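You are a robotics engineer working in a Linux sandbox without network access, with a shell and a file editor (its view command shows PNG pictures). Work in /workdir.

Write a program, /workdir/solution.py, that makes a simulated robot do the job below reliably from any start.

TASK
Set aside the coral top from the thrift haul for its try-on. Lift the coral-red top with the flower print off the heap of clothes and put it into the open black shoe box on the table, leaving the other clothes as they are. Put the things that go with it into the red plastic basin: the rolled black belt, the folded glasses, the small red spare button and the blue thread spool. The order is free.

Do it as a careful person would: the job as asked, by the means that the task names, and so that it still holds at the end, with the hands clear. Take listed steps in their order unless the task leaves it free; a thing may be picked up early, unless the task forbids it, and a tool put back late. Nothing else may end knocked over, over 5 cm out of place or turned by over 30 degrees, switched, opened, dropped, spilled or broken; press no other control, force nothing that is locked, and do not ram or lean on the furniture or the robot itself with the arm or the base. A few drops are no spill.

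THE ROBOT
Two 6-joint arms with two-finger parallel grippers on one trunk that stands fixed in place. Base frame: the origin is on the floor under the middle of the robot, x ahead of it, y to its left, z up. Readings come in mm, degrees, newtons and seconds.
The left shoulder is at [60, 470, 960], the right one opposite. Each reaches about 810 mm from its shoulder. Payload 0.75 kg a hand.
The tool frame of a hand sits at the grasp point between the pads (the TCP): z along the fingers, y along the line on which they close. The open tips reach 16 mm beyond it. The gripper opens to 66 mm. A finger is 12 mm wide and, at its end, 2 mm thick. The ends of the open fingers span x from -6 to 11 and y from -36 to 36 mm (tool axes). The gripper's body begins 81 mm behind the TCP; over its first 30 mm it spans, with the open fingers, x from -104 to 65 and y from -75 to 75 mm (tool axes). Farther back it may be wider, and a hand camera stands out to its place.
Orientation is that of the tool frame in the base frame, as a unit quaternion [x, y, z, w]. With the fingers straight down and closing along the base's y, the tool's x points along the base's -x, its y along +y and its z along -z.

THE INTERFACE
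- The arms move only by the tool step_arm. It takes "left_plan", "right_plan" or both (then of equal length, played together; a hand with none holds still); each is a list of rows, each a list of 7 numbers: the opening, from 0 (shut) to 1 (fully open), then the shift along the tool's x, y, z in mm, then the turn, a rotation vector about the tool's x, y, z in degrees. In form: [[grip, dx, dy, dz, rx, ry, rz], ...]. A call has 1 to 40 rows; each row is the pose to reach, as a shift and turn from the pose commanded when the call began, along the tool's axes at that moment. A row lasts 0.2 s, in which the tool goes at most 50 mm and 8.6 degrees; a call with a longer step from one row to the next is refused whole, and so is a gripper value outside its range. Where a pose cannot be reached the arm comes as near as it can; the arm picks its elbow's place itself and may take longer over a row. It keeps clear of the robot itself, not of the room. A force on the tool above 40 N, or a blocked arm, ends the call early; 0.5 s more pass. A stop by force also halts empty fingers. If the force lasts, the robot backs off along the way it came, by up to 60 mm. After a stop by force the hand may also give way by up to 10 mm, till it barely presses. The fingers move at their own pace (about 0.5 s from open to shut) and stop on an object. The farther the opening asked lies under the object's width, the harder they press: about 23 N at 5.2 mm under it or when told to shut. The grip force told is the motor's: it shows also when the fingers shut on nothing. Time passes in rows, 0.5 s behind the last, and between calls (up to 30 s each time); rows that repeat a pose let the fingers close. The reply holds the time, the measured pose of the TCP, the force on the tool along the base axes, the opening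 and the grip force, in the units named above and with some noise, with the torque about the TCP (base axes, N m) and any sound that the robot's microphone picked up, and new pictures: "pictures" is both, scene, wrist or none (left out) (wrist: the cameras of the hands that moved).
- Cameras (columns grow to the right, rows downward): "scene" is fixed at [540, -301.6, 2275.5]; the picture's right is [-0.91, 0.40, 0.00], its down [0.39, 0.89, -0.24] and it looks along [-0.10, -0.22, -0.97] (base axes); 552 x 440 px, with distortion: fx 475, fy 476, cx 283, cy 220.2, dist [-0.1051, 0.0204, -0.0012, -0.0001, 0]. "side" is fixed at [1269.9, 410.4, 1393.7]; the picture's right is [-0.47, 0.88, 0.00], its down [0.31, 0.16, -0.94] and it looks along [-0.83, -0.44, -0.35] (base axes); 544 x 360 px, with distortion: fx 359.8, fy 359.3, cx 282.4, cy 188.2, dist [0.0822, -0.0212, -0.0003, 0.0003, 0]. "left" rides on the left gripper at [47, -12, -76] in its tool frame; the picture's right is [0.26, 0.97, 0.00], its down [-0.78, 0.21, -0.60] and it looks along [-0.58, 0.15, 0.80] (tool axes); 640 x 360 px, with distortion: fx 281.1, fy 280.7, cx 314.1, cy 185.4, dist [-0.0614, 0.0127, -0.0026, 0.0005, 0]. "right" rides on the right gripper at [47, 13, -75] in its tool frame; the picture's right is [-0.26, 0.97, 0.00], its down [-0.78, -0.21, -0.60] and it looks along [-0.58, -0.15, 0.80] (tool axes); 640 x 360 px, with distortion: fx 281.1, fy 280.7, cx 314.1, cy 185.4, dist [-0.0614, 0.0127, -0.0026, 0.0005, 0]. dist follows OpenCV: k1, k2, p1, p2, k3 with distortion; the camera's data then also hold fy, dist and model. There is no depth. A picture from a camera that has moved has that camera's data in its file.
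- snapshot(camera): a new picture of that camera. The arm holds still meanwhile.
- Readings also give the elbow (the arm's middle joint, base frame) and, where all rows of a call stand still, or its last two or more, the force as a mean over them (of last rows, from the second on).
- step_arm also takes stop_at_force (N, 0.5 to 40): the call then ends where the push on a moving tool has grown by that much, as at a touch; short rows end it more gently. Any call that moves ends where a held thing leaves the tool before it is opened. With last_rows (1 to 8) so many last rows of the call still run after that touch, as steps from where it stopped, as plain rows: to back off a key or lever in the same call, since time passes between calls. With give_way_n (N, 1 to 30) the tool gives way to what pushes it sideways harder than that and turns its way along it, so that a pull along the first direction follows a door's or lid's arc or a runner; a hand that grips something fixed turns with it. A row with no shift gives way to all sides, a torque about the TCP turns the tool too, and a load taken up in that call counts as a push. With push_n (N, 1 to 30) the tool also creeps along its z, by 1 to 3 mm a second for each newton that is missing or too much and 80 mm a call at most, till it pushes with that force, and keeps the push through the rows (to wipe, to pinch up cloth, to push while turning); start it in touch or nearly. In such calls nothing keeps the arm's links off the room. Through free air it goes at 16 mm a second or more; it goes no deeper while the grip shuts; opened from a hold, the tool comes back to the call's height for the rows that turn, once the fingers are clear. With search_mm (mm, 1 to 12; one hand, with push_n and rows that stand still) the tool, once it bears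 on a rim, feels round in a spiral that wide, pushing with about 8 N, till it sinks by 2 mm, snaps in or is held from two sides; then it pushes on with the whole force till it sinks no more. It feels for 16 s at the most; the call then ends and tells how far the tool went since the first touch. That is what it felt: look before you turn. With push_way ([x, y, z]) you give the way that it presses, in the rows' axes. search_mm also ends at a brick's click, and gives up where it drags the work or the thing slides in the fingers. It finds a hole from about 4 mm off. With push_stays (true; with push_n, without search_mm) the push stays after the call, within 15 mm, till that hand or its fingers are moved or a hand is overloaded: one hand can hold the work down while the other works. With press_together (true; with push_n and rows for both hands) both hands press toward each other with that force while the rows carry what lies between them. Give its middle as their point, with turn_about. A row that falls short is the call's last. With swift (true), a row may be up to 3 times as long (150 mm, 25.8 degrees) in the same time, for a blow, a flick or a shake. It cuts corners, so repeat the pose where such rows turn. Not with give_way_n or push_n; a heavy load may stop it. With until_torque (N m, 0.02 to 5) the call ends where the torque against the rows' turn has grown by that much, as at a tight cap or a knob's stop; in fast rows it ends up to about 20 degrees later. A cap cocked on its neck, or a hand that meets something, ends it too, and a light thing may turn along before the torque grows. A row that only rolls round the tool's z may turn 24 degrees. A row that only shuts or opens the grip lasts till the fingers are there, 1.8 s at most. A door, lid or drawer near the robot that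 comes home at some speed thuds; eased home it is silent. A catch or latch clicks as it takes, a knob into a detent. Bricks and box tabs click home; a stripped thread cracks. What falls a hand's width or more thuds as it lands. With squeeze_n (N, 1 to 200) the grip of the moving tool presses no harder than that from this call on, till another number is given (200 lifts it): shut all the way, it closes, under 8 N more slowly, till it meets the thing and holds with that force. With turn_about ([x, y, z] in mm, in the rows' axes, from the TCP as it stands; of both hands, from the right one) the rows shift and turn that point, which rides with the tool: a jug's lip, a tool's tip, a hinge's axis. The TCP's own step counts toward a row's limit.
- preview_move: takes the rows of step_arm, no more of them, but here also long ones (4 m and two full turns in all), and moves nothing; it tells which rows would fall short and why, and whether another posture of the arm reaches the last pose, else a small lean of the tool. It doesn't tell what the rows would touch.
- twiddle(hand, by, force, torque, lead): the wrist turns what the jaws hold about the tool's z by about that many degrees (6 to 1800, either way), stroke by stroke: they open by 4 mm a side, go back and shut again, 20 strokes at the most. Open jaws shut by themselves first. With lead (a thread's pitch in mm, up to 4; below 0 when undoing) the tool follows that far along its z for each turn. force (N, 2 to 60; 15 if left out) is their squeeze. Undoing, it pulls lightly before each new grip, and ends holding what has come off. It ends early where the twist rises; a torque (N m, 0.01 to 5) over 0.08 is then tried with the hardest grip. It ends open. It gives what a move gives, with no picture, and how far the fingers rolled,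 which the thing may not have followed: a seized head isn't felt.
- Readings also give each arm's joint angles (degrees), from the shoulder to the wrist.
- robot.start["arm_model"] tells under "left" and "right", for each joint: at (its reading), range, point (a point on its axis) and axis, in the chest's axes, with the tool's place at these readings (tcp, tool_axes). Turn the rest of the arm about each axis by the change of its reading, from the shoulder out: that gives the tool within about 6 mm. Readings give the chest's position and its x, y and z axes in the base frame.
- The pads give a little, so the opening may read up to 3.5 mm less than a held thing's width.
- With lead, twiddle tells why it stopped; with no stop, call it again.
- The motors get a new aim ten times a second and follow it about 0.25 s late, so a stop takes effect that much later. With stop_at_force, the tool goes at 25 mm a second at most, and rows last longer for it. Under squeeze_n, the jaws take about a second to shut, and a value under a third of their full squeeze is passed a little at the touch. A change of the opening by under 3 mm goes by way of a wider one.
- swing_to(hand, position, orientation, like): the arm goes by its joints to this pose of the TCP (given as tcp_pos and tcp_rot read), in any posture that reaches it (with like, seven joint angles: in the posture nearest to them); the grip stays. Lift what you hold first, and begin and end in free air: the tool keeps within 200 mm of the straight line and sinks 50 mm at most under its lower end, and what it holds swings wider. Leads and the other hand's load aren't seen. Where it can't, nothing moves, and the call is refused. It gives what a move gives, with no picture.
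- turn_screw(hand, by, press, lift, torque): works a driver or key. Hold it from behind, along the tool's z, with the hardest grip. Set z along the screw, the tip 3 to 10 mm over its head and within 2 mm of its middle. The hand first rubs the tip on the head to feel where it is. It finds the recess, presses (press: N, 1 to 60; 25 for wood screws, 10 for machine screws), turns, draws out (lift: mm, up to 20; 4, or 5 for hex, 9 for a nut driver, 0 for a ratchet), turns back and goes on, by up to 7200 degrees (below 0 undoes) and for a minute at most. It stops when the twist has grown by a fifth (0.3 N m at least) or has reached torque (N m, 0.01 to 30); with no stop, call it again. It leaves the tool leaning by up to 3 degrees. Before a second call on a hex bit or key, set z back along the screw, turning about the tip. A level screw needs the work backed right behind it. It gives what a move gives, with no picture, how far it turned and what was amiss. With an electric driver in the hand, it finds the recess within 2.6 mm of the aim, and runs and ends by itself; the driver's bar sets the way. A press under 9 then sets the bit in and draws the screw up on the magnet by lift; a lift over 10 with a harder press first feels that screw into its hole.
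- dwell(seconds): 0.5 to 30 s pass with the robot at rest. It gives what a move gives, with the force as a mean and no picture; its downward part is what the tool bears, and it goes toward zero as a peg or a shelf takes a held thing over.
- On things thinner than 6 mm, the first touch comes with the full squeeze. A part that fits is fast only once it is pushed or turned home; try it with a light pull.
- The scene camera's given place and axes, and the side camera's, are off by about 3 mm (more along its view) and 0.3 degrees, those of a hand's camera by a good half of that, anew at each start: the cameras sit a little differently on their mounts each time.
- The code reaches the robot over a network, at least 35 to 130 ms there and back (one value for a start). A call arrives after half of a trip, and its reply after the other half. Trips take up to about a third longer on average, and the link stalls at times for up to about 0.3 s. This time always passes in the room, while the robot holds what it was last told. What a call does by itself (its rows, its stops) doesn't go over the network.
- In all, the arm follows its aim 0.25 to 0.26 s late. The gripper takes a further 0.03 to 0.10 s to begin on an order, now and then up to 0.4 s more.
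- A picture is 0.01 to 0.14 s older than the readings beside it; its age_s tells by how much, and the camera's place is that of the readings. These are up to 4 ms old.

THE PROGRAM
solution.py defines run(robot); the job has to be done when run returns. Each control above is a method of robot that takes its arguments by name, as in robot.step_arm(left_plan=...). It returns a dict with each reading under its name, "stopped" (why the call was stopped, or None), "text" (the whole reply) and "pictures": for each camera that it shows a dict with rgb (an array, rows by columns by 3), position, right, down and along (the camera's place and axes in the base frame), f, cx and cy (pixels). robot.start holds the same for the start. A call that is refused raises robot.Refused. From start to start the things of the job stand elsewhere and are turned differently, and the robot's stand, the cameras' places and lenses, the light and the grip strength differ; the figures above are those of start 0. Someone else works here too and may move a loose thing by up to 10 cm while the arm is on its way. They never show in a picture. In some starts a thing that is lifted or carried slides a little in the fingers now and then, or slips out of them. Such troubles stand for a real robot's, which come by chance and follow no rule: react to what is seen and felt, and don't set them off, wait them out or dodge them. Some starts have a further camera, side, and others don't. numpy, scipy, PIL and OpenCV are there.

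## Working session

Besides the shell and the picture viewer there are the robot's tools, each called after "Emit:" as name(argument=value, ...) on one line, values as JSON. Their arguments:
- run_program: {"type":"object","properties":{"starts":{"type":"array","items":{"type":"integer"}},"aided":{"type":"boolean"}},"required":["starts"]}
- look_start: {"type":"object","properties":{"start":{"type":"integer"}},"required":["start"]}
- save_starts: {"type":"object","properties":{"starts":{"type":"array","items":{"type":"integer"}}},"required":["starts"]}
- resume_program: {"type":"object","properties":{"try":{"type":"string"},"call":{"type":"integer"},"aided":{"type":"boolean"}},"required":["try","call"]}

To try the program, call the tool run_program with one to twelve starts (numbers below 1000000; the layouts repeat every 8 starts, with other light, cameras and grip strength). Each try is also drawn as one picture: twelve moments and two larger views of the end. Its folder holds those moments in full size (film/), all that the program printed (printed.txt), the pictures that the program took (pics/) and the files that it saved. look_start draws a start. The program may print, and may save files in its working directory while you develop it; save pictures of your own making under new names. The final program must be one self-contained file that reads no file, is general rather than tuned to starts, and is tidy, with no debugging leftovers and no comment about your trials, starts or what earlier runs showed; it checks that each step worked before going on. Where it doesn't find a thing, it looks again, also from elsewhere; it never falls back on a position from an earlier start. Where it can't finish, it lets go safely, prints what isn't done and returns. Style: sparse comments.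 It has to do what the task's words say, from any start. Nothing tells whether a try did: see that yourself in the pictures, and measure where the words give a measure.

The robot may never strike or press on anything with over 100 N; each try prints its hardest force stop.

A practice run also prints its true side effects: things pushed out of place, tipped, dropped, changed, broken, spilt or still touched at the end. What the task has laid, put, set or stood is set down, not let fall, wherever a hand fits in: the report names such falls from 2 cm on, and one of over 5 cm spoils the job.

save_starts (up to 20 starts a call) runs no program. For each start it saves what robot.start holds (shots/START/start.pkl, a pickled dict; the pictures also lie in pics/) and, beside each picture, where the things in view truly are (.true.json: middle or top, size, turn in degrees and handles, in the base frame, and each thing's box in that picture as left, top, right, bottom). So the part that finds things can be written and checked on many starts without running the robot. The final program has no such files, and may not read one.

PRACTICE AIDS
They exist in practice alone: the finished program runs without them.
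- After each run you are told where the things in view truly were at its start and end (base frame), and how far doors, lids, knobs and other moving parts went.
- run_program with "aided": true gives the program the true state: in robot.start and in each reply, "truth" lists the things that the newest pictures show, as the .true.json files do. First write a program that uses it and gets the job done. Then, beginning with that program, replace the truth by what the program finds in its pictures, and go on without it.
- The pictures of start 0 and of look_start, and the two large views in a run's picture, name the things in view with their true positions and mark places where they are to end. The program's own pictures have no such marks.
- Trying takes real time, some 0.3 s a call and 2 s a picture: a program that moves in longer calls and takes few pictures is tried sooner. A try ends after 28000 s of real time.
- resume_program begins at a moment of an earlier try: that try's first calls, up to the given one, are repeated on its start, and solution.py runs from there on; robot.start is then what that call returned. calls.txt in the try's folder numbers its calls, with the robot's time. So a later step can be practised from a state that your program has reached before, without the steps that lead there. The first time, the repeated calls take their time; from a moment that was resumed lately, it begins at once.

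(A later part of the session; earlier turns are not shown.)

Emit:
run_program(starts=[273,274,276,277,278,279,280,285,287,288], aided=true)

```text
start 273: the program ran to its end; ended at 282 s after 160 calls; force stops 0; side effects: none; picture: runs/031_start273/film.png
truly, at the start (base frame, mm): rolled belt middle [451.0, 739.0, 779.0], turned 119.0 degrees; red plastic basin middle [630.0, 480.0, 798.0], turned -90.0 degrees; folded glasses middle [400.0, 560.0, 781.0], turned 0.0 degrees; button middle [433.0, 640.0, 762.0], turned 0.0 degrees; thread spool middle [685.0, 719.0, 781.0], turned -166.0 degrees; coral print fleece top middle [494.0, -132.0, 850.0], its own corners (two of the hem, then the upper outer ends) [[592.0, 3.0, 842.0], [608.0, -8.0, 830.0], [591.0, -66.0, 851.0], [577.0, -58.0, 853.0]], the middle of its top edge [580.0, -212.0, 816.0], 33% lying open; shoe box middle [441.0, 332.0, 820.0], turned -91.0 degrees; white sleeveless blouse middle [466.0, -179.0, 778.0], its own corners (two of the hem, then the upper outer ends) [[645.0, 10.0, 761.0], [286.0, -31.0, 719.0], [313.0, -44.0, 784.0], [596.0, -19.0, 771.0]], the middle of its top edge [453.0, -56.0, 789.0], 56% lying open; navy vest top middle [456.0, -160.0, 772.0], its own corners (two of the hem, then the upper outer ends) [[274.0, -237.0, 684.0], [593.0, -330.0, 709.0], [557.0, -329.0, 762.0], [283.0, -231.0, 746.0]], the middle of its top edge [422.0, -262.0, 770.0], 58% lying open; taupe knitted tank middle [514.0, -127.0, 804.0], its own corners (two of the hem, then the upper outer ends) [[403.0, -258.0, 780.0], [411.0, -269.0, 794.0], [460.0, -238.0, 804.0], [448.0, -227.0, 807.0]], the middle of its top edge [590.0, -209.0, 823.0], 34% lying open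; denim shorts middle [484.0, -105.0, 822.0], its own corners (two of the hem, then the upper outer ends) [[339.0, -230.0, 790.0], [334.0, -226.0, 791.0], [432.0, 26.0, 805.0], [434.0, 26.0, 799.0]], the middle of its top edge [596.0, 20.0, 801.0], 51% lying open; yellow halter top middle [386.0, -74.0, 792.0], its own corners [[279.0, -43.0, 631.0], [275.0, -84.0, 631.0], [537.0, -214.0, 821.0], [557.0, 29.0, 844.0]], 99% lying open
truly, at the end (base frame, mm): rolled belt middle [614.0, 492.0, 783.0], turned -145.0 degrees; red plastic basin middle [630.0, 480.0, 798.0], turned -90.0 degrees; folded glasses middle [628.0, 483.0, 822.0], turned -5.0 degrees; button middle [661.0, 457.0, 766.0], turned -60.0 degrees; thread spool middle [607.0, 444.0, 785.0], turned 51.0 degrees; coral print fleece top middle [452.0, 368.0, 805.0], its own corners (two of the hem, then the upper outer ends) [[518.0, 483.0, 806.0], [445.0, 478.0, 766.0], [442.0, 461.0, 784.0], [417.0, 383.0, 787.0]], the middle of its top edge [461.0, 340.0, 770.0], 22% lying open; shoe box middle [442.0, 334.0, 822.0], turned -91.0 degrees; white sleeveless blouse middle [467.0, -180.0, 778.0], its own corners (two of the hem, then the upper outer ends) [[645.0, 11.0, 761.0], [286.0, -31.0, 719.0], [314.0, -45.0, 785.0], [596.0, -20.0, 771.0]], the middle of its top edge [455.0, -57.0, 789.0], 56% lying open; navy vest top middle [456.0, -160.0, 772.0], its own corners (two of the hem, then the upper outer ends) [[274.0, -236.0, 683.0], [593.0, -329.0, 708.0], [557.0, -330.0, 762.0], [283.0, -230.0, 745.0]], the middle of its top edge [422.0, -262.0, 769.0], 58% lying open; taupe knitted tank middle [517.0, -129.0, 805.0], its own corners (two of the hem, then the upper outer ends) [[406.0, -260.0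, 780.0], [414.0, -272.0, 793.0], [463.0, -241.0, 804.0], [452.0, -230.0, 808.0]], the middle of its top edge [591.0, -211.0, 826.0], 36% lying open; denim shorts middle [485.0, -108.0, 824.0], its own corners (two of the hem, then the upper outer ends) [[341.0, -232.0, 789.0], [336.0, -228.0, 791.0], [432.0, 23.0, 808.0], [433.0, 23.0, 802.0]], the middle of its top edge [595.0, 19.0, 802.0], 50% lying open; yellow halter top middle [385.0, -76.0, 794.0], its own corners [[280.0, -41.0, 633.0], [275.0, -85.0, 633.0], [539.0, -210.0, 824.0], [551.0, 28.0, 848.0]], 97% lying open
Done.

start 274: the program ran to its end; ended at 267 s after 155 calls; force stops 0; side effects: none; picture: runs/031_start274/film.png
truly, at the start (base frame, mm): rolled belt middle [403.0, 705.0, 779.0], turned -155.0 degrees; red plastic basin middle [580.0, 430.0, 798.0], turned -90.0 degrees; folded glasses middle [350.0, 510.0, 781.0], turned 0.0 degrees; button middle [543.0, 608.0, 762.0], turned -79.0 degrees; thread spool middle [592.0, 606.0, 781.0], turned -99.0 degrees; coral print fleece top middle [444.0, -182.0, 850.0], its own corners (two of the hem, then the upper outer ends) [[542.0, -47.0, 842.0], [558.0, -58.0, 830.0], [541.0, -116.0, 851.0], [527.0, -108.0, 853.0]], the middle of its top edge [530.0, -262.0, 816.0], 33% lying open; shoe box middle [391.0, 282.0, 820.0], turned -91.0 degrees; white sleeveless blouse middle [416.0, -229.0, 778.0], its own corners (two of the hem, then the upper outer ends) [[595.0, -40.0, 761.0], [236.0, -81.0, 719.0], [263.0, -94.0, 784.0], [546.0, -69.0, 771.0]], the middle of its top edge [403.0, -106.0, 789.0], 56% lying open; navy vest top middle [406.0, -210.0, 772.0], its own corners (two of the hem, then the upper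 outer ends) [[224.0, -287.0, 684.0], [543.0, -380.0, 709.0], [507.0, -379.0, 762.0], [233.0, -281.0, 746.0]], the middle of its top edge [372.0, -312.0, 770.0], 58% lying open; taupe knitted tank middle [464.0, -177.0, 804.0], its own corners (two of the hem, then the upper outer ends) [[353.0, -308.0, 780.0], [361.0, -319.0, 794.0], [410.0, -288.0, 804.0], [398.0, -277.0, 807.0]], the middle of its top edge [540.0, -259.0, 823.0], 34% lying open; denim shorts middle [434.0, -155.0, 822.0], its own corners (two of the hem, then the upper outer ends) [[289.0, -280.0, 790.0], [284.0, -276.0, 791.0], [382.0, -24.0, 805.0], [384.0, -24.0, 799.0]], the middle of its top edge [546.0, -30.0, 801.0], 51% lying open; yellow halter top middle [336.0, -124.0, 792.0], its own corners [[229.0, -93.0, 631.0], [225.0, -134.0, 631.0], [487.0, -264.0, 821.0], [507.0, -21.0, 844.0]], 99% lying open
truly, at the end (base frame, mm): rolled belt middle [562.0, 422.0, 784.0], turned 118.0 degrees; red plastic basin middle [580.0, 430.0, 798.0], turned -90.0 degrees; folded glasses middle [580.0, 426.0, 825.0], turned -50.0 degrees; button middle [618.0, 429.0, 766.0], turned -89.0 degrees; thread spool middle [600.0, 467.0, 785.0], turned 131.0 degrees; coral print fleece top middle [389.0, 302.0, 804.0], its own corners (two of the hem, then the upper outer ends) [[469.0, 411.0, 770.0], [383.0, 417.0, 768.0], [368.0, 398.0, 795.0], [347.0, 345.0, 798.0]], the middle of its top edge [399.0, 293.0, 768.0], 21% lying open; shoe box middle [391.0, 284.0, 820.0], turned -91.0 degrees; white sleeveless blouse middle [416.0, -230.0, 778.0], its own corners (two of the hem, then the upper outer ends) [[595.0, -40.0, 761.0], [237.0, -81.0, 719.0], [262.0, -94.0, 784.0], [546.0, -69.0, 771.0]], the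 middle of its top edge [403.0, -106.0, 790.0], 56% lying open; navy vest top middle [406.0, -210.0, 772.0], its own corners (two of the hem, then the upper outer ends) [[224.0, -286.0, 684.0], [543.0, -380.0, 708.0], [507.0, -379.0, 762.0], [233.0, -281.0, 746.0]], the middle of its top edge [372.0, -312.0, 770.0], 58% lying open; taupe knitted tank middle [465.0, -178.0, 806.0], its own corners (two of the hem, then the upper outer ends) [[353.0, -308.0, 780.0], [361.0, -320.0, 794.0], [410.0, -288.0, 805.0], [399.0, -278.0, 809.0]], the middle of its top edge [538.0, -260.0, 826.0], 33% lying open; denim shorts middle [434.0, -156.0, 824.0], its own corners (two of the hem, then the upper outer ends) [[288.0, -280.0, 790.0], [284.0, -276.0, 791.0], [382.0, -25.0, 806.0], [383.0, -26.0, 801.0]], the middle of its top edge [545.0, -31.0, 802.0], 51% lying open; yellow halter top middle [333.0, -124.0, 793.0], its own corners [[230.0, -92.0, 630.0], [225.0, -134.0, 630.0], [487.0, -254.0, 825.0], [500.0, -21.0, 849.0]], 96% lying open
Done.

start 276: the program ran to its end; ended at 272 s after 155 calls; force stops 0; side effects: none; picture: runs/031_start276/film.png
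truly, at the start (base frame, mm): rolled belt middle [443.0, 727.0, 779.0], turned 94.0 degrees; red plastic basin middle [630.0, 480.0, 798.0], turned -90.0 degrees; folded glasses middle [400.0, 560.0, 781.0], turned 0.0 degrees; button middle [535.0, 629.0, 762.0], turned 142.0 degrees; thread spool middle [641.0, 704.0, 781.0], turned 20.0 degrees; coral print fleece top middle [494.0, -132.0, 850.0], its own corners (two of the hem, then the upper outer ends) [[592.0, 3.0, 842.0], [608.0, -8.0, 830.0], [591.0, -66.0, 851.0], [577.0, -58.0, 853.0]], the middle of its top edge [580.0, -212.0, 816.0], 33% lying open; shoe box middle [441.0, 332.0, 820.0], turned -91.0 degrees; white sleeveless blouse middle [466.0, -179.0, 778.0], its own corners (two of the hem, then the upper outer ends) [[645.0, 10.0, 761.0], [286.0, -31.0, 719.0], [313.0, -44.0, 784.0], [596.0, -19.0, 771.0]], the middle of its top edge [453.0, -56.0, 789.0], 56% lying open; navy vest top middle [456.0, -160.0, 772.0], its own corners (two of the hem, then the upper outer ends) [[274.0, -237.0, 684.0], [593.0, -330.0, 709.0], [557.0, -329.0, 762.0], [283.0, -231.0, 746.0]], the middle of its top edge [422.0, -262.0, 770.0], 58% lying open; taupe knitted tank middle [514.0, -127.0, 804.0], its own corners (two of the hem, then the upper outer ends) [[403.0, -258.0, 780.0], [411.0, -269.0, 794.0], [460.0, -238.0, 804.0], [448.0, -227.0, 807.0]], the middle of its top edge [590.0, -209.0, 823.0], 34% lying open; denim shorts middle [484.0, -105.0, 822.0], its own corners (two of the hem, then the upper outer ends) [[339.0, -230.0, 790.0], [334.0, -226.0, 791.0], [432.0, 26.0, 805.0], [434.0, 26.0, 799.0]], the middle of its top edge [596.0, 20.0, 801.0], 51% lying open; yellow halter top middle [386.0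, -74.0, 792.0], its own corners [[279.0, -43.0, 631.0], [275.0, -84.0, 631.0], [537.0, -214.0, 821.0], [557.0, 29.0, 844.0]], 99% lying open
truly, at the end (base frame, mm): rolled belt middle [642.0, 462.0, 785.0], turned 32.0 degrees; red plastic basin middle [630.0, 479.0, 798.0], turned -90.0 degrees; folded glasses middle [629.0, 472.0, 823.0], turned 31.0 degrees; button middle [651.0, 447.0, 766.0], turned 84.0 degrees; thread spool middle [639.0, 521.0, 785.0], turned 70.0 degrees; coral print fleece top middle [430.0, 341.0, 804.0], its own corners (two of the hem, then the upper outer ends) [[507.0, 465.0, 767.0], [444.0, 463.0, 769.0], [434.0, 431.0, 786.0], [370.0, 407.0, 812.0]], the middle of its top edge [431.0, 304.0, 769.0], 23% lying open; shoe box middle [441.0, 334.0, 821.0], turned -91.0 degrees; white sleeveless blouse middle [466.0, -180.0, 778.0], its own corners (two of the hem, then the upper outer ends) [[645.0, 10.0, 761.0], [286.0, -32.0, 719.0], [312.0, -44.0, 784.0], [596.0, -19.0, 771.0]], the middle of its top edge [453.0, -56.0, 789.0], 56% lying open; navy vest top middle [456.0, -160.0, 772.0], its own corners (two of the hem, then the upper outer ends) [[274.0, -236.0, 684.0], [593.0, -329.0, 708.0], [557.0, -329.0, 762.0], [283.0, -231.0, 746.0]], the middle of its top edge [422.0, -262.0, 770.0], 58% lying open; taupe knitted tank middle [515.0, -129.0, 806.0], its own corners (two of the hem, then the upper outer ends) [[403.0, -259.0, 780.0], [411.0, -270.0, 794.0], [461.0, -239.0, 805.0], [449.0, -229.0, 808.0]], the middle of its top edge [589.0, -211.0, 826.0], 33% lying open; denim shorts middle [484.0, -107.0, 824.0], its own corners (two of the hem, then the upper outer ends) [[339.0, -231.0, 789.0], [334.0, -227.0, 791.0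], [432.0, 24.0, 807.0], [433.0, 24.0, 801.0]], the middle of its top edge [595.0, 19.0, 802.0], 51% lying open; yellow halter top middle [383.0, -75.0, 793.0], its own corners [[280.0, -43.0, 631.0], [275.0, -84.0, 631.0], [536.0, -208.0, 825.0], [552.0, 26.0, 848.0]], 94% lying open
Done.

start 277: the program ran to its end; ended at 291 s after 173 calls; force stops 0; side effects: none; picture: runs/031_start277/film.png
truly, at the start (base frame, mm): rolled belt middle [670.0, -415.0, 779.0], turned -133.0 degrees; red plastic basin middle [573.0, -743.0, 798.0], turned -135.0 degrees; folded glasses middle [463.0, -460.0, 781.0], turned -148.0 degrees; button middle [523.0, -615.0, 762.0], turned -93.0 degrees; thread spool middle [640.0, -568.0, 781.0], turned 60.0 degrees; coral print fleece top middle [44.0, -1079.0, 850.0], its own corners (two of the hem, then the upper outer ends) [[209.0, -1053.0, 842.0], [213.0, -1072.0, 830.0], [159.0, -1101.0, 851.0], [155.0, -1085.0, 853.0]], the middle of its top edge [48.0, -1196.0, 816.0], 33% lying open; shoe box middle [335.0, -714.0, 820.0], turned -136.0 degrees
truly, at the end (base frame, mm): rolled belt middle [553.0, -753.0, 785.0], turned 128.0 degrees; red plastic basin middle [573.0, -743.0, 798.0], turned -135.0 degrees; folded glasses middle [570.0, -743.0, 823.0], turned 152.0 degrees; button middle [570.0, -781.0, 766.0], turned 136.0 degrees; thread spool middle [582.0, -700.0, 785.0], turned 151.0 degrees; coral print fleece top middle [318.0, -739.0, 800.0], its own corners (two of the hem, then the upper outer ends) [[431.0, -707.0, 767.0], [424.0, -709.0, 767.0], [380.0, -712.0, 770.0], [372.0, -705.0, 779.0]], the middle of its top edge [262.0, -773.0, 770.0], 24% lying open; shoe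 box middle [335.0, -712.0, 820.0], turned -137.0 degrees
Done.

start 278: the program ran to its end; ended at 319 s after 185 calls; force stops 0; side effects: none; picture: runs/031_start278/film.png
truly, at the start (base frame, mm): rolled belt middle [498.0, 774.0, 779.0], turned -178.0 degrees; red plastic basin middle [630.0, 480.0, 798.0], turned -90.0 degrees; folded glasses middle [392.0, 561.0, 781.0], turned -2.0 degrees; button middle [584.0, 600.0, 762.0], turned 169.0 degrees; thread spool middle [594.0, 744.0, 781.0], turned 68.0 degrees; coral print fleece top middle [494.0, -132.0, 850.0], its own corners (two of the hem, then the upper outer ends) [[592.0, 3.0, 842.0], [608.0, -8.0, 830.0], [591.0, -66.0, 851.0], [577.0, -58.0, 853.0]], the middle of its top edge [580.0, -212.0, 816.0], 33% lying open; shoe box middle [441.0, 332.0, 820.0], turned -91.0 degrees; white sleeveless blouse middle [466.0, -179.0, 778.0], its own corners (two of the hem, then the upper outer ends) [[645.0, 10.0, 761.0], [286.0, -31.0, 719.0], [313.0, -44.0, 784.0], [596.0, -19.0, 771.0]], the middle of its top edge [453.0, -56.0, 789.0], 56% lying open; navy vest top middle [456.0, -160.0, 772.0], its own corners (two of the hem, then the upper outer ends) [[274.0, -237.0, 684.0], [593.0, -330.0, 709.0], [557.0, -329.0, 762.0], [283.0, -231.0, 746.0]], the middle of its top edge [422.0, -262.0, 770.0], 58% lying open; taupe knitted tank middle [514.0, -127.0, 804.0], its own corners (two of the hem, then the upper outer ends) [[403.0, -258.0, 780.0], [411.0, -269.0, 794.0], [460.0, -238.0, 804.0], [448.0, -227.0, 807.0]], the middle of its top edge [590.0, -209.0, 823.0], 34% lying open; denim shorts middle [484.0, -105.0, 822.0], its own corners (two of the hem, then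 the upper outer ends) [[339.0, -230.0, 790.0], [334.0, -226.0, 791.0], [432.0, 26.0, 805.0], [434.0, 26.0, 799.0]], the middle of its top edge [596.0, 20.0, 801.0], 51% lying open; yellow halter top middle [386.0, -74.0, 792.0], its own corners [[279.0, -43.0, 631.0], [275.0, -84.0, 631.0], [537.0, -214.0, 821.0], [557.0, 29.0, 844.0]], 99% lying open
truly, at the end (base frame, mm): rolled belt middle [646.0, 464.0, 785.0], turned 34.0 degrees; red plastic basin middle [631.0, 480.0, 798.0], turned -90.0 degrees; folded glasses middle [631.0, 465.0, 823.0], turned 8.0 degrees; button middle [652.0, 447.0, 766.0], turned -170.0 degrees; thread spool middle [629.0, 525.0, 785.0], turned 119.0 degrees; coral print fleece top middle [427.0, 355.0, 809.0], its own corners (two of the hem, then the upper outer ends) [[455.0, 467.0, 772.0], [481.0, 474.0, 766.0], [454.0, 442.0, 772.0], [355.0, 427.0, 780.0]], the middle of its top edge [443.0, 315.0, 769.0], 21% lying open; shoe box middle [442.0, 335.0, 821.0], turned -91.0 degrees; white sleeveless blouse middle [467.0, -180.0, 778.0], its own corners (two of the hem, then the upper outer ends) [[645.0, 10.0, 761.0], [286.0, -32.0, 719.0], [313.0, -46.0, 785.0], [596.0, -20.0, 771.0]], the middle of its top edge [455.0, -57.0, 789.0], 56% lying open; navy vest top middle [456.0, -160.0, 772.0], its own corners (two of the hem, then the upper outer ends) [[275.0, -236.0, 683.0], [593.0, -329.0, 708.0], [557.0, -330.0, 762.0], [283.0, -230.0, 745.0]], the middle of its top edge [422.0, -262.0, 769.0], 58% lying open; taupe knitted tank middle [516.0, -129.0, 805.0], its own corners (two of the hem, then the upper outer ends) [[405.0, -261.0, 780.0], [413.0, -272.0, 793.0], [462.0, -241.0, 805.0], [451.0, -230.0, 808.0]], the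 middle of its top edge [588.0, -212.0, 827.0], 36% lying open; denim shorts middle [485.0, -108.0, 824.0], its own corners (two of the hem, then the upper outer ends) [[341.0, -232.0, 789.0], [336.0, -228.0, 791.0], [432.0, 23.0, 808.0], [433.0, 23.0, 802.0]], the middle of its top edge [595.0, 19.0, 802.0], 50% lying open; yellow halter top middle [385.0, -76.0, 794.0], its own corners [[280.0, -41.0, 632.0], [275.0, -85.0, 633.0], [538.0, -211.0, 824.0], [553.0, 26.0, 848.0]], 96% lying open
belt: it has moved
belt: it is not in the fingers
Done.

start 279: the program ran to its end; ended at 326 s after 191 calls; force stops 0; side effects: none; picture: runs/031_start279/film.png
truly, at the start (base frame, mm): rolled belt middle [582.0, -432.0, 779.0], turned -24.0 degrees; red plastic basin middle [573.0, -743.0, 798.0], turned -135.0 degrees; folded glasses middle [460.0, -530.0, 781.0], turned 136.0 degrees; button middle [656.0, -637.0, 762.0], turned 33.0 degrees; thread spool middle [664.0, -520.0, 781.0], turned 166.0 degrees; coral print fleece top middle [44.0, -1079.0, 850.0], its own corners (two of the hem, then the upper outer ends) [[209.0, -1053.0, 842.0], [213.0, -1072.0, 830.0], [159.0, -1101.0, 851.0], [155.0, -1085.0, 853.0]], the middle of its top edge [48.0, -1196.0, 816.0], 33% lying open; shoe box middle [335.0, -714.0, 820.0], turned -136.0 degrees
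truly, at the end (base frame, mm): rolled belt middle [592.0, -740.0, 783.0], turned -75.0 degrees; red plastic basin middle [573.0, -743.0, 798.0], turned -135.0 degrees; folded glasses middle [580.0, -735.0, 821.0], turned 128.0 degrees; button middle [571.0, -783.0, 766.0], turned 68.0 degrees; thread spool middle [531.0, -764.0, 785.0], turned 26.0 degrees; coral print fleece top middle [305.0, -725.0, 809.0], its own corners (two of the hem, then the upper outer ends) [[446.0, -676.0, 767.0], [303.0, -807.0, 770.0], [265.0, -739.0, 769.0], [353.0, -689.0, 775.0]], the middle of its top edge [226.0, -693.0, 787.0], 26% lying open; shoe box middle [335.0, -713.0, 820.0], turned -136.0 degrees
Done.

start 280: the program ran to its end; ended at 310 s after 174 calls; force stops 0; side effects: none; picture: runs/031_start280/film.png
truly, at the start (base frame, mm): rolled belt middle [618.0, -369.0, 779.0], turned -38.0 degrees; red plastic basin middle [573.0, -743.0, 798.0], turned -135.0 degrees; folded glasses middle [542.0, -523.0, 781.0], turned -128.0 degrees; button middle [659.0, -653.0, 762.0], turned 99.0 degrees; thread spool middle [674.0, -583.0, 781.0], turned -72.0 degrees; coral print fleece top middle [44.0, -1079.0, 850.0], its own corners (two of the hem, then the upper outer ends) [[209.0, -1053.0, 842.0], [213.0, -1072.0, 830.0], [159.0, -1101.0, 851.0], [155.0, -1085.0, 853.0]], the middle of its top edge [48.0, -1196.0, 816.0], 33% lying open; shoe box middle [334.0, -714.0, 820.0], turned -136.0 degrees
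truly, at the end (base frame, mm): rolled belt middle [589.0, -741.0, 785.0], turned -84.0 degrees; red plastic basin middle [573.0, -743.0, 798.0], turned -135.0 degrees; folded glasses middle [579.0, -735.0, 823.0], turned 122.0 degrees; button middle [608.0, -742.0, 766.0], turned 39.0 degrees; thread spool middle [541.0, -775.0, 785.0], turned 168.0 degrees; coral print fleece top middle [328.0, -731.0, 799.0], its own corners (two of the hem, then the upper outer ends) [[479.0, -693.0, 767.0], [428.0, -683.0, 767.0], [385.0, -698.0, 769.0], [377.0, -688.0, 769.0]], the middle of its top edge [299.0, -767.0, 778.0], 24% lying open; shoe box middle [337.0, -712.0, 821.0], turned -136.0 degrees
Done.

start 285: the program ran to its end; ended at 318 s after 175 calls; force stops 0; side effects: none; picture: runs/031_start285/film.png
truly, at the start (base frame, mm): rolled belt middle [670.0, -415.0, 779.0], turned -133.0 degrees; red plastic basin middle [573.0, -743.0, 798.0], turned -135.0 degrees; folded glasses middle [462.0, -460.0, 781.0], turned -148.0 degrees; button middle [523.0, -615.0, 762.0], turned -93.0 degrees; thread spool middle [640.0, -568.0, 781.0], turned 60.0 degrees; coral print fleece top middle [44.0, -1079.0, 850.0], its own corners (two of the hem, then the upper outer ends) [[209.0, -1053.0, 842.0], [213.0, -1072.0, 830.0], [159.0, -1101.0, 851.0], [155.0, -1085.0, 853.0]], the middle of its top edge [48.0, -1196.0, 816.0], 33% lying open; shoe box middle [334.0, -714.0, 820.0], turned -136.0 degrees
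truly, at the end (base frame, mm): rolled belt middle [554.0, -750.0, 785.0], turned 121.0 degrees; red plastic basin middle [573.0, -743.0, 798.0], turned -135.0 degrees; folded glasses middle [579.0, -734.0, 816.0], turned 152.0 degrees; button middle [570.0, -782.0, 766.0], turned 173.0 degrees; thread spool middle [579.0, -699.0, 785.0], turned 151.0 degrees; coral print fleece top middle [343.0, -730.0, 799.0], its own corners (two of the hem, then the upper outer ends) [[456.0, -688.0, 767.0], [434.0, -682.0, 767.0], [396.0, -688.0, 770.0], [391.0, -675.0, 771.0]], the middle of its top edge [308.0, -751.0, 772.0], 23% lying open; shoe box middle [337.0, -712.0, 820.0], turned -136.0 degrees
Done.

start 287: the program ran to its end; ended at 337 s after 200 calls; force stops 0; side effects: none; picture: runs/031_start287/film.png
truly, at the start (base frame, mm): rolled belt middle [582.0, -432.0, 779.0], turned -24.0 degrees; red plastic basin middle [573.0, -743.0, 798.0], turned -135.0 degrees; folded glasses middle [460.0, -530.0, 781.0], turned 136.0 degrees; button middle [655.0, -637.0, 762.0], turned 33.0 degrees; thread spool middle [664.0, -520.0, 781.0], turned 166.0 degrees; coral print fleece top middle [44.0, -1079.0, 850.0], its own corners (two of the hem, then the upper outer ends) [[209.0, -1053.0, 842.0], [213.0, -1072.0, 830.0], [159.0, -1101.0, 851.0], [155.0, -1085.0, 853.0]], the middle of its top edge [48.0, -1196.0, 816.0], 33% lying open; shoe box middle [334.0, -714.0, 820.0], turned -136.0 degrees
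truly, at the end (base frame, mm): rolled belt middle [573.0, -765.0, 783.0], turned -7.0 degrees; red plastic basin middle [572.0, -743.0, 798.0], turned -135.0 degrees; folded glasses middle [587.0, -725.0, 814.0], turned 142.0 degrees; button middle [614.0, -745.0, 766.0], turned -39.0 degrees; thread spool middle [607.0, -701.0, 785.0], turned -145.0 degrees; coral print fleece top middle [312.0, -726.0, 798.0], its own corners (two of the hem, then the upper outer ends) [[456.0, -688.0, 767.0], [421.0, -693.0, 768.0], [384.0, -699.0, 773.0], [364.0, -679.0, 780.0]], the middle of its top edge [273.0, -760.0, 770.0], 25% lying open; shoe box middle [336.0, -713.0, 821.0], turned -136.0 degrees
glasses: it has moved
Done.

start 288: the program ran to its end; ended at 299 s after 165 calls; force stops 0; side effects: none; picture: runs/031_start288/film.png
truly, at the start (base frame, mm): rolled belt middle [618.0, -369.0, 779.0], turned -38.0 degrees; red plastic basin middle [573.0, -743.0, 798.0], turned -135.0 degrees; folded glasses middle [542.0, -523.0, 781.0], turned -128.0 degrees; button middle [659.0, -653.0, 762.0], turned 99.0 degrees; thread spool middle [674.0, -583.0, 781.0], turned -72.0 degrees; coral print fleece top middle [44.0, -1079.0, 850.0], its own corners (two of the hem, then the upper outer ends) [[209.0, -1053.0, 842.0], [213.0, -1072.0, 830.0], [159.0, -1101.0, 851.0], [155.0, -1085.0, 853.0]], the middle of its top edge [48.0, -1196.0, 816.0], 33% lying open; shoe box middle [334.0, -714.0, 820.0], turned -136.0 degrees
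truly, at the end (base frame, mm): rolled belt middle [586.0, -737.0, 785.0], turned -70.0 degrees; red plastic basin middle [572.0, -741.0, 798.0], turned -136.0 degrees; folded glasses middle [575.0, -733.0, 823.0], turned 141.0 degrees; button middle [599.0, -716.0, 766.0], turned 67.0 degrees; thread spool middle [553.0, -784.0, 785.0], turned -153.0 degrees; coral print fleece top middle [310.0, -730.0, 803.0], its own corners (two of the hem, then the upper outer ends) [[443.0, -686.0, 768.0], [418.0, -699.0, 768.0], [373.0, -703.0, 771.0], [367.0, -694.0, 774.0]], the middle of its top edge [287.0, -769.0, 770.0], 25% lying open; shoe box middle [335.0, -713.0, 820.0], turned -136.0 degrees
Done.
```

```bash
cd /workdir && ./final.sh && wc solution.py && cat final.sh && sed -n 1,330p solution.py
```

```text
final built
 1505  9539 75880 solution.py
#!/bin/bash
cd /workdir/src && cat a_geo.py b_see.py c_arm.py d_plan.py e_job.py | grep -v '^ *\(dbg\|peek\)(' > /workdir/solution.py && python3 -m py_compile /workdir/solution.py && ! grep -n 'dbg\|peek' /workdir/solution.py && echo final built
"""Puts the belt, button, spool and glasses into the basin, then the coral top into the shoe box."""
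from contextlib import suppress
from copy import copy
from dataclasses import dataclass, replace
from itertools import combinations, product

import cv2
import numpy as np
from scipy.optimize import least_squares
from scipy.spatial.transform import Rotation as Rot

TABLE = 760.0
UP = np.array([0.0, 0.0, 1.0])
FULL_GAP, TIP = 66.0, 16.0
BASIN_RIM, BASIN_FLOOR, BASIN_RIM_Z, BASIN_FLOOR_Z = 91.5, 70.0, TABLE + 76, TABLE + 5
BOX_LENGTH, BOX_WIDTH, BOX_RIM_Z, BOX_FLOOR_Z = 311.0, 191.0, TABLE + 120, TABLE + 9
BELT_OUTER, BELT_HOLE, BELT_HEIGHT = 40.5, 15.0, 38.0
TOP_BITE, TOP_DEPTH, TOP_LAYERS = 27.5, 32.0, 6.5


class Trouble(Exception):
    pass


# ---------------------------------------------------------------- geometry

def heading(angle):
    a = np.radians(angle)
    return np.stack([np.cos(a), np.sin(a), 0 * a], -1)


def bearing(v):
    return np.degrees(np.arctan2(v[..., 1], v[..., 0]))


def wrap(angle):
    return (angle + 180) % 360 - 180


def length(v):
    return np.linalg.norm(v, axis=-1)


def apart(a, b):
    return length(np.asarray(a)[..., :2] - np.asarray(b)[..., :2])


def at_height(p, z):
    return np.array([p[0], p[1], z], float)


def middle_of(points):
    return (points.min(0) + points.max(0)) / 2


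def along_outline(outline, step):
    """Evenly spaced points round a closed outline."""
    loop = np.vstack([outline, outline[:1]])
    run = np.r_[0, np.cumsum(length(np.diff(loop, axis=0)))]
    return np.stack([np.interp(np.arange(0, run[-1], step), run, column) for column in loop.T], -1)


def turn(axis, angle):
    return Rot.from_rotvec(np.multiply.outer(angle, np.eye(3)['xyz'.index(axis)]), degrees=True).as_matrix()


def hand_frame(yaw, lean=0.0, side=0.0):
    """Fingers down, closing across yaw, leaning toward yaw and to its left."""
    return turn('z', yaw) @ turn('y', -lean) @ turn('x', side) @ np.diag([-1.0, 1.0, -1.0])


def ring(radius, z, n=28):
    return radius * heading(np.arange(n) * 360 / n) + z * UP


def drum(radius, low, high):
    return np.vstack([ring(radius, low), ring(radius, high)])


def finger_points(gap, sign, steps):
    tip = np.array([[-3.5, 0, TIP], [8.5, 0, TIP], [-3.5, 2.5, TIP], [8.5, 2.5, TIP]])
    knee = np.array([[-19, 0, -43], [23.6, 3, -43], [-19, 29, -43], [23.6, 29, -43]])
    root = np.array([[-22, 0, -74], [24, 3, -74], [-22, 30, -74], [24, 30, -74]])
    points = np.vstack([*np.linspace(tip, knee, steps), *np.linspace(knee, root, steps // 2 + 1)[1:]])
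    return (points + [0, gap / 2, 0]) * [1, sign, 1]


def slab(x0, x1, y0, y1, z):
    return np.array([[x, y, z] for x in np.linspace(x0, x1, int((x1 - x0) / 16) + 2) for y in np.linspace(y0, y1, int((y1 - y0) / 16) + 2)])


HAND_BODY = np.vstack([slab(-25, 25, -75, 75, -81), slab(-112, -40, -25, 25, -90), slab(-112, -112, -25, 25, -140),
                       slab(25, 65, -35, 35, -72), slab(65, 65, -35, 35, -120), ring(45, -200, 12)])


def hand_points(gap):
    """Points on the outside of the hand, in tool axes."""
    return np.vstack([finger_points(gap, 1, 9), finger_points(gap, -1, 9), HAND_BODY])


def carried(p, R, points):
    return p[..., None, :] + points @ np.swapaxes(R, -1, -2)


# ---------------------------------------------------------------- seeing

class View:
    """A picture, the place of its camera and the pixels that the robot leaves free."""

    def __init__(self, pic):
        self.rgb = pic['rgb'].astype(np.float32)
        self.eye = np.array(pic['position'], float)
        self.axes = np.array([pic['right'], pic['down'], pic['along']], float)
        self.lens = np.array([[pic['f'], 0, pic['cx']], [0, pic.get('fy', pic['f']), pic['cy']], [0, 0, 1]])
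        self.dist = np.array(pic.get('dist', np.zeros(5)), float)
        self.free = np.ones(self.rgb.shape[:2], np.uint8)
        self.tone = None

    def pixels(self, points):
        d = (points - self.eye) @ self.axes.T
        x, y = (d[..., i] / np.maximum(d[..., 2], 1e-3) for i in (0, 1))
        r2 = x * x + y * y
        k1, k2, p1, p2, k3 = self.dist
        k = 1 + r2 * (k1 + r2 * (k2 + r2 * k3))
        u = self.lens[0, 0] * (x * k + 2 * p1 * x * y + p2 * (r2 + 2 * x * x)) + self.lens[0, 2]
        v = self.lens[1, 1] * (y * k + 2 * p2 * x * y + p1 * (r2 + 2 * y * y)) + self.lens[1, 2]
        return np.where((r2 < 4)[..., None], np.stack([u, v], -1), np.nan)

    def hide(self, points, margin):
        uv = self.pixels(points)
        uv = uv[~np.isnan(uv[:, 0])]
        if len(uv) > 2:
            hull = cv2.convexHull(uv.round().astype(np.int32))
            cv2.fillConvexPoly(self.free, hull, 0)
            cv2.polylines(self.free, [hull], True, 0, 2 * margin + 1)

    def without(self, hulls, margin):
        view = copy(self)
        view.free = self.free.copy()
        for points in hulls:
            view.hide(points, margin)
        return view

    def table_tone(self):
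        colours = self.rgb[self.free > 0][::5]
        return np.median(colours[colours.min(1) >= np.median(colours.min(1))], 0)

    def plan(self, centre, n, step):
        """The picture laid on the level plane through centre: log colour against the table's, and where it is seen."""
        offsets = np.arange(-n, n + 1) * step
        points = centre + np.stack([*np.meshgrid(offsets, offsets), np.zeros((2 * n + 1,) * 2)], -1)
        uv = np.nan_to_num(self.pixels(points), nan=-9).astype(np.float32)
        rgb = cv2.remap(self.rgb, uv, None, cv2.INTER_LINEAR, borderMode=cv2.BORDER_REPLICATE)
        seen = cv2.remap(self.free, uv, None, cv2.INTER_NEAREST) * (apart(points, self.eye) < 3 * (self.eye[2] - centre[2]))
        return np.log((rgb + 4) / (self.tone + 4)).astype(np.float32), seen.astype(np.float32)


def disc(radius):
    size = 2 * max(1, round(radius)) + 1
    return cv2.getStructuringElement(cv2.MORPH_ELLIPSE, (size, size))


def ramp(value, low, high):
    return np.clip((value - low) / (high - low), 0, 1)


def redness(c):
    return c[..., 0] - c[..., 1] - np.maximum(c[..., 1] - c[..., 2], 0)


def red(c, step):
    return ramp(redness(c), 0.25, 0.65)


def coral(c, step):
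    return ramp(redness(c), 0.45, 0.85) * ramp(c[..., 0], -1.0, -0.6)


def fleece(c, step):
    """Coral, with the pale sheen into which it runs out at a fold."""
    grown, sheen = coral(c, step) > 0.5, (redness(c) > 0.14) & (c[..., 0] > -0.3)
    for _ in range(round(40 / step)):
        grown |= sheen & (cv2.dilate(grown.astype(np.uint8), disc(1)) > 0)
    return grown


def blue(c, step):
    return ramp(c[..., 2] - c[..., 1], 0.25, 0.5) * ramp(c[..., 2], -1.6, -1.1)


def black(c, step):
    return ramp(-c[..., 0], 0.6, 1.1) * ramp(c[..., 2] - c[..., 0], -0.45, -0.1)


def cardboard(c, step):
    return ramp(c[..., 1] - c[..., 2], 0.08, 0.25) * ramp(c[..., 1] - c[..., 2], 1.1, 0.8) * ramp(redness(c), 0.3, 0.1)


def fruit(c, step):
    return cv2.morphologyEx(ramp(c.max(-1) - c.min(-1), 0.6, 1.0) * ramp(c.max(-1), -0.9, -0.6), cv2.MORPH_OPEN, disc(9 / step))


def wire(c, step):
    shade = np.ascontiguousarray(c[..., 2])
    return ramp(cv2.morphologyEx(shade, cv2.MORPH_BLACKHAT, disc(5 / step)), 0.15, 0.6) * ramp(c[..., 0] - c[..., 2], 0.05, 0.3)


def edge(c, step):
    return ramp(cv2.morphologyEx(c.mean(-1), cv2.MORPH_GRADIENT, disc(3 / step)), 0.1, 0.5)


@dataclass
class Shape:
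    """How a thing looks in one way of lying: convex parts with or without its colour, or wires."""
    pose: str
    colour: object
    level: float
    reach: float
    parts: tuple = ()
    wires: tuple = ()
    period: float = 0
    band: float = 6
    rim: tuple = ()
    hull: tuple = ()

    def kernel(self, eye, place, yaw, step):
        n = int(self.reach / step)
        centre, spin = at_height(place, TABLE), turn('z', yaw)

        def cast(points):
            p = centre + points @ spin.T
            flat = eye + (p - eye) * ((eye[2] - TABLE - self.level) / (eye[2] - p[:, 2]))[:, None]
            return np.round(16 * ((flat - centre)[:, :2] / step + n)).astype(np.int32)

        body = np.zeros((2 * n + 1,) * 2, np.uint8)
        for points, value in sorted(self.parts, key=lambda part: -length(centre + spin @ part[0].mean(0) - eye)):
            cv2.fillConvexPoly(body, cv2.convexHull(cast(points)), value, shift=4)
        for points in self.wires:
            cv2.polylines(body, [cast(points)], False, 1, max(1, round(3 / step)), shift=4)
        inside = (body - cv2.erode(body, disc(self.band / step))).astype(np.float32)
        outside = (cv2.dilate(body, disc(self.band / step)) - body).astype(np.float32)
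        least = 60 / step ** 2
        return cv2.GaussianBlur(inside / max(inside.sum(), least) - outside / max(outside.sum(), least), (0, 0), 0.7)


@dataclass
class Thing:
    shape: Shape
    place: np.ndarray
    yaw: float = 0.0
    score: float = 0.0
    seen: float = 0.0
    tail: tuple = ()

    def points(self, local):
        return self.place + np.asarray(local, float) @ turn('z', self.yaw).T

    def body(self):
        """Points on the thing, in its own axes."""
        lines = [np.linspace(a, b, int(length(b - a) / 6) + 2)[1:] for w in self.shape.wires + self.tail for a, b in zip(w, w[1:])]
        return np.vstack([points for points, _ in self.shape.parts] + [line - 2 * UP for line in lines] + list(self.shape.hull))


def on_its_side(points, middle, radius):
    return (points - middle * UP) @ turn('y', 90.0).T + radius * UP


def glasses_wires():
    a = np.linspace(0, 2 * np.pi, 25)
    u, b = (np.sign(f) * np.abs(f) ** 0.7 for f in (np.cos(a), np.sin(a)))
    rims = [np.c_[side + 25.2 * u, -15.5 + 6 * b, 20.4 + 17.7 * b] for side in (-32.8, 32.8)]
    rest = ([[-8, -13, 29], [8, -13, 29]],
            [[-57, -12, 30], [-64.6, -8.4, 31], [-62, -1.9, 29], [25.6, 11.2, 24], [50, 9, 10]],
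            [[57, -12, 30], [65.7, -8, 31], [64.4, 5.6, 25], [-34.6, 18.2, 19], [-52.6, 14, 6]])
    return rims + [np.array(w, float) for w in rest]


def glasses_shape(pose, roll):
    wires = [w @ turn('x', roll).T for w in glasses_wires()]
    every = np.vstack(wires)
    middle = (every.min(0) + every.max(0)) / 2
    wires = tuple(w - at_height(middle, every[:, 2].min() - 2) for w in wires)
    corners = tuple(np.array([x, y, 0]) * np.ptp(every, axis=0) / 2 for x in (-1, 1) for y in (-1, 1))
    return Shape(pose, wire, 22, 105, wires=wires, period=360, band=4, hull=corners)


SPOOL_PARTS = ((drum(14, 0, 4), 0), (drum(12.5, 4, 39), 1), (drum(14, 39, 43), 0))
BOX_CORNERS = np.array([[1, 1, 0], [-1, 1, 0], [-1, -1, 0], [1, -1, 0]]) * [BOX_LENGTH / 2, BOX_WIDTH / 2, 0]
BUCKLE = np.array([[39.8, -13.5, 2], [73, 0, 2], [73, 0, 36], [39.8, -13.5, 36]])
SHAPES = {
    'basin': [Shape('flat', red, 70, 170, ((np.vstack([ring(BASIN_RIM, 76, 48), ring(BASIN_FLOOR + 2, 0, 48)]), 1),), band=8)],
    'box': [Shape('flat', cardboard, 120, 210, ((BOX_CORNERS + 120 * UP, 1),), period=180, band=8,
                  rim=(Shape('flat', edge, 120, 210, wires=(BOX_CORNERS[[0, 1, 2, 3, 0]] + 120 * UP,), band=18),))],
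    'button': [Shape('flat', red, 3, 30, ((drum(9.8, 0, 4), 1),)),
               Shape('rolling', red, 11, 40, ((on_its_side(drum(9.8, 0, 4), 2, 11), 1),), period=180)],
    'spool': [Shape('flat', blue, 22, 55, SPOOL_PARTS),
              Shape('rolling', blue, 14, 55, tuple((on_its_side(p, 21.5, 14), v) for p, v in SPOOL_PARTS), period=180)],
    'belt': [Shape('flat', black, 25, 95, ((drum(BELT_OUTER, 0, BELT_HEIGHT), 1),), band=8),
             Shape('rolling', black, 40, 110, ((on_its_side(drum(BELT_OUTER, 0, BELT_HEIGHT), 19, BELT_OUTER), 1),), period=180, band=8)],
    'glasses': [glasses_shape('flat', 0), glasses_shape('turned', 180), glasses_shape('face', 108), glasses_shape('back', -75)],
    'buckle': [Shape(pose, wire, 20, 110, wires=(BUCKLE * [1, s, 1],), period=360, band=4) for pose, s in (('flat', 1), ('turned', -1))],
}


def summit(row, i):
    if not 0 < i < len(row) - 1:
        return i
    return i + 0.5 * (row[i - 1] - row[i + 1]) / min(row[i - 1] - 2 * row[i] + row[i + 1], -1e-9)


def slide(views, shape, near, span, yaws, step):
    """Slides a shape over the views; the score is its colour inside its outline less that outside."""
    m, n = int(span / step), int(shape.reach / step)
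    layers = []
    for view in views:
        colours, seen = view.plan(at_height(near, TABLE + shape.level), m + n, step)
        for look in (shape, *shape.rim) if seen.any() else ():
            colour = (look.colour(colours, step) * seen).astype(np.float32)
            layers.append((view.eye, look, colour if look.wires else colour - seen / 2, colour, seen))
    best, top = Thing(shape, at_height(near, TABLE)), -np.inf
    for yaw in yaws if layers else ():
        kernels = [look.kernel(eye, near, yaw, step) for eye, look, *_ in layers]
        fit = sum(cv2.matchTemplate(layer[2], k, cv2.TM_CCORR) for layer, k in zip(layers, kernels))
        row, col = np.unravel_index(fit.argmax(), fit.shape)
        if fit[row, col] > top:
            top, window = fit[row, col], np.s_[row:row + 2 * n + 1, col:col + 2 * n + 1]
            score = min(top, sum((layer[3][window] * k).sum() for layer, k in zip(layers, kernels)))
            seen = sum((layer[4][window] * abs(k)).sum() / abs(k).sum().clip(1e-6) for layer, k in zip(layers, kernels))
            shift = step * np.array([summit(fit[row], col) - m, summit(fit[:, col], row) - m, 0])
            best = Thing(shape, at_height(near, TABLE) + shift, yaw, score / max(seen, 0.5), seen)
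```

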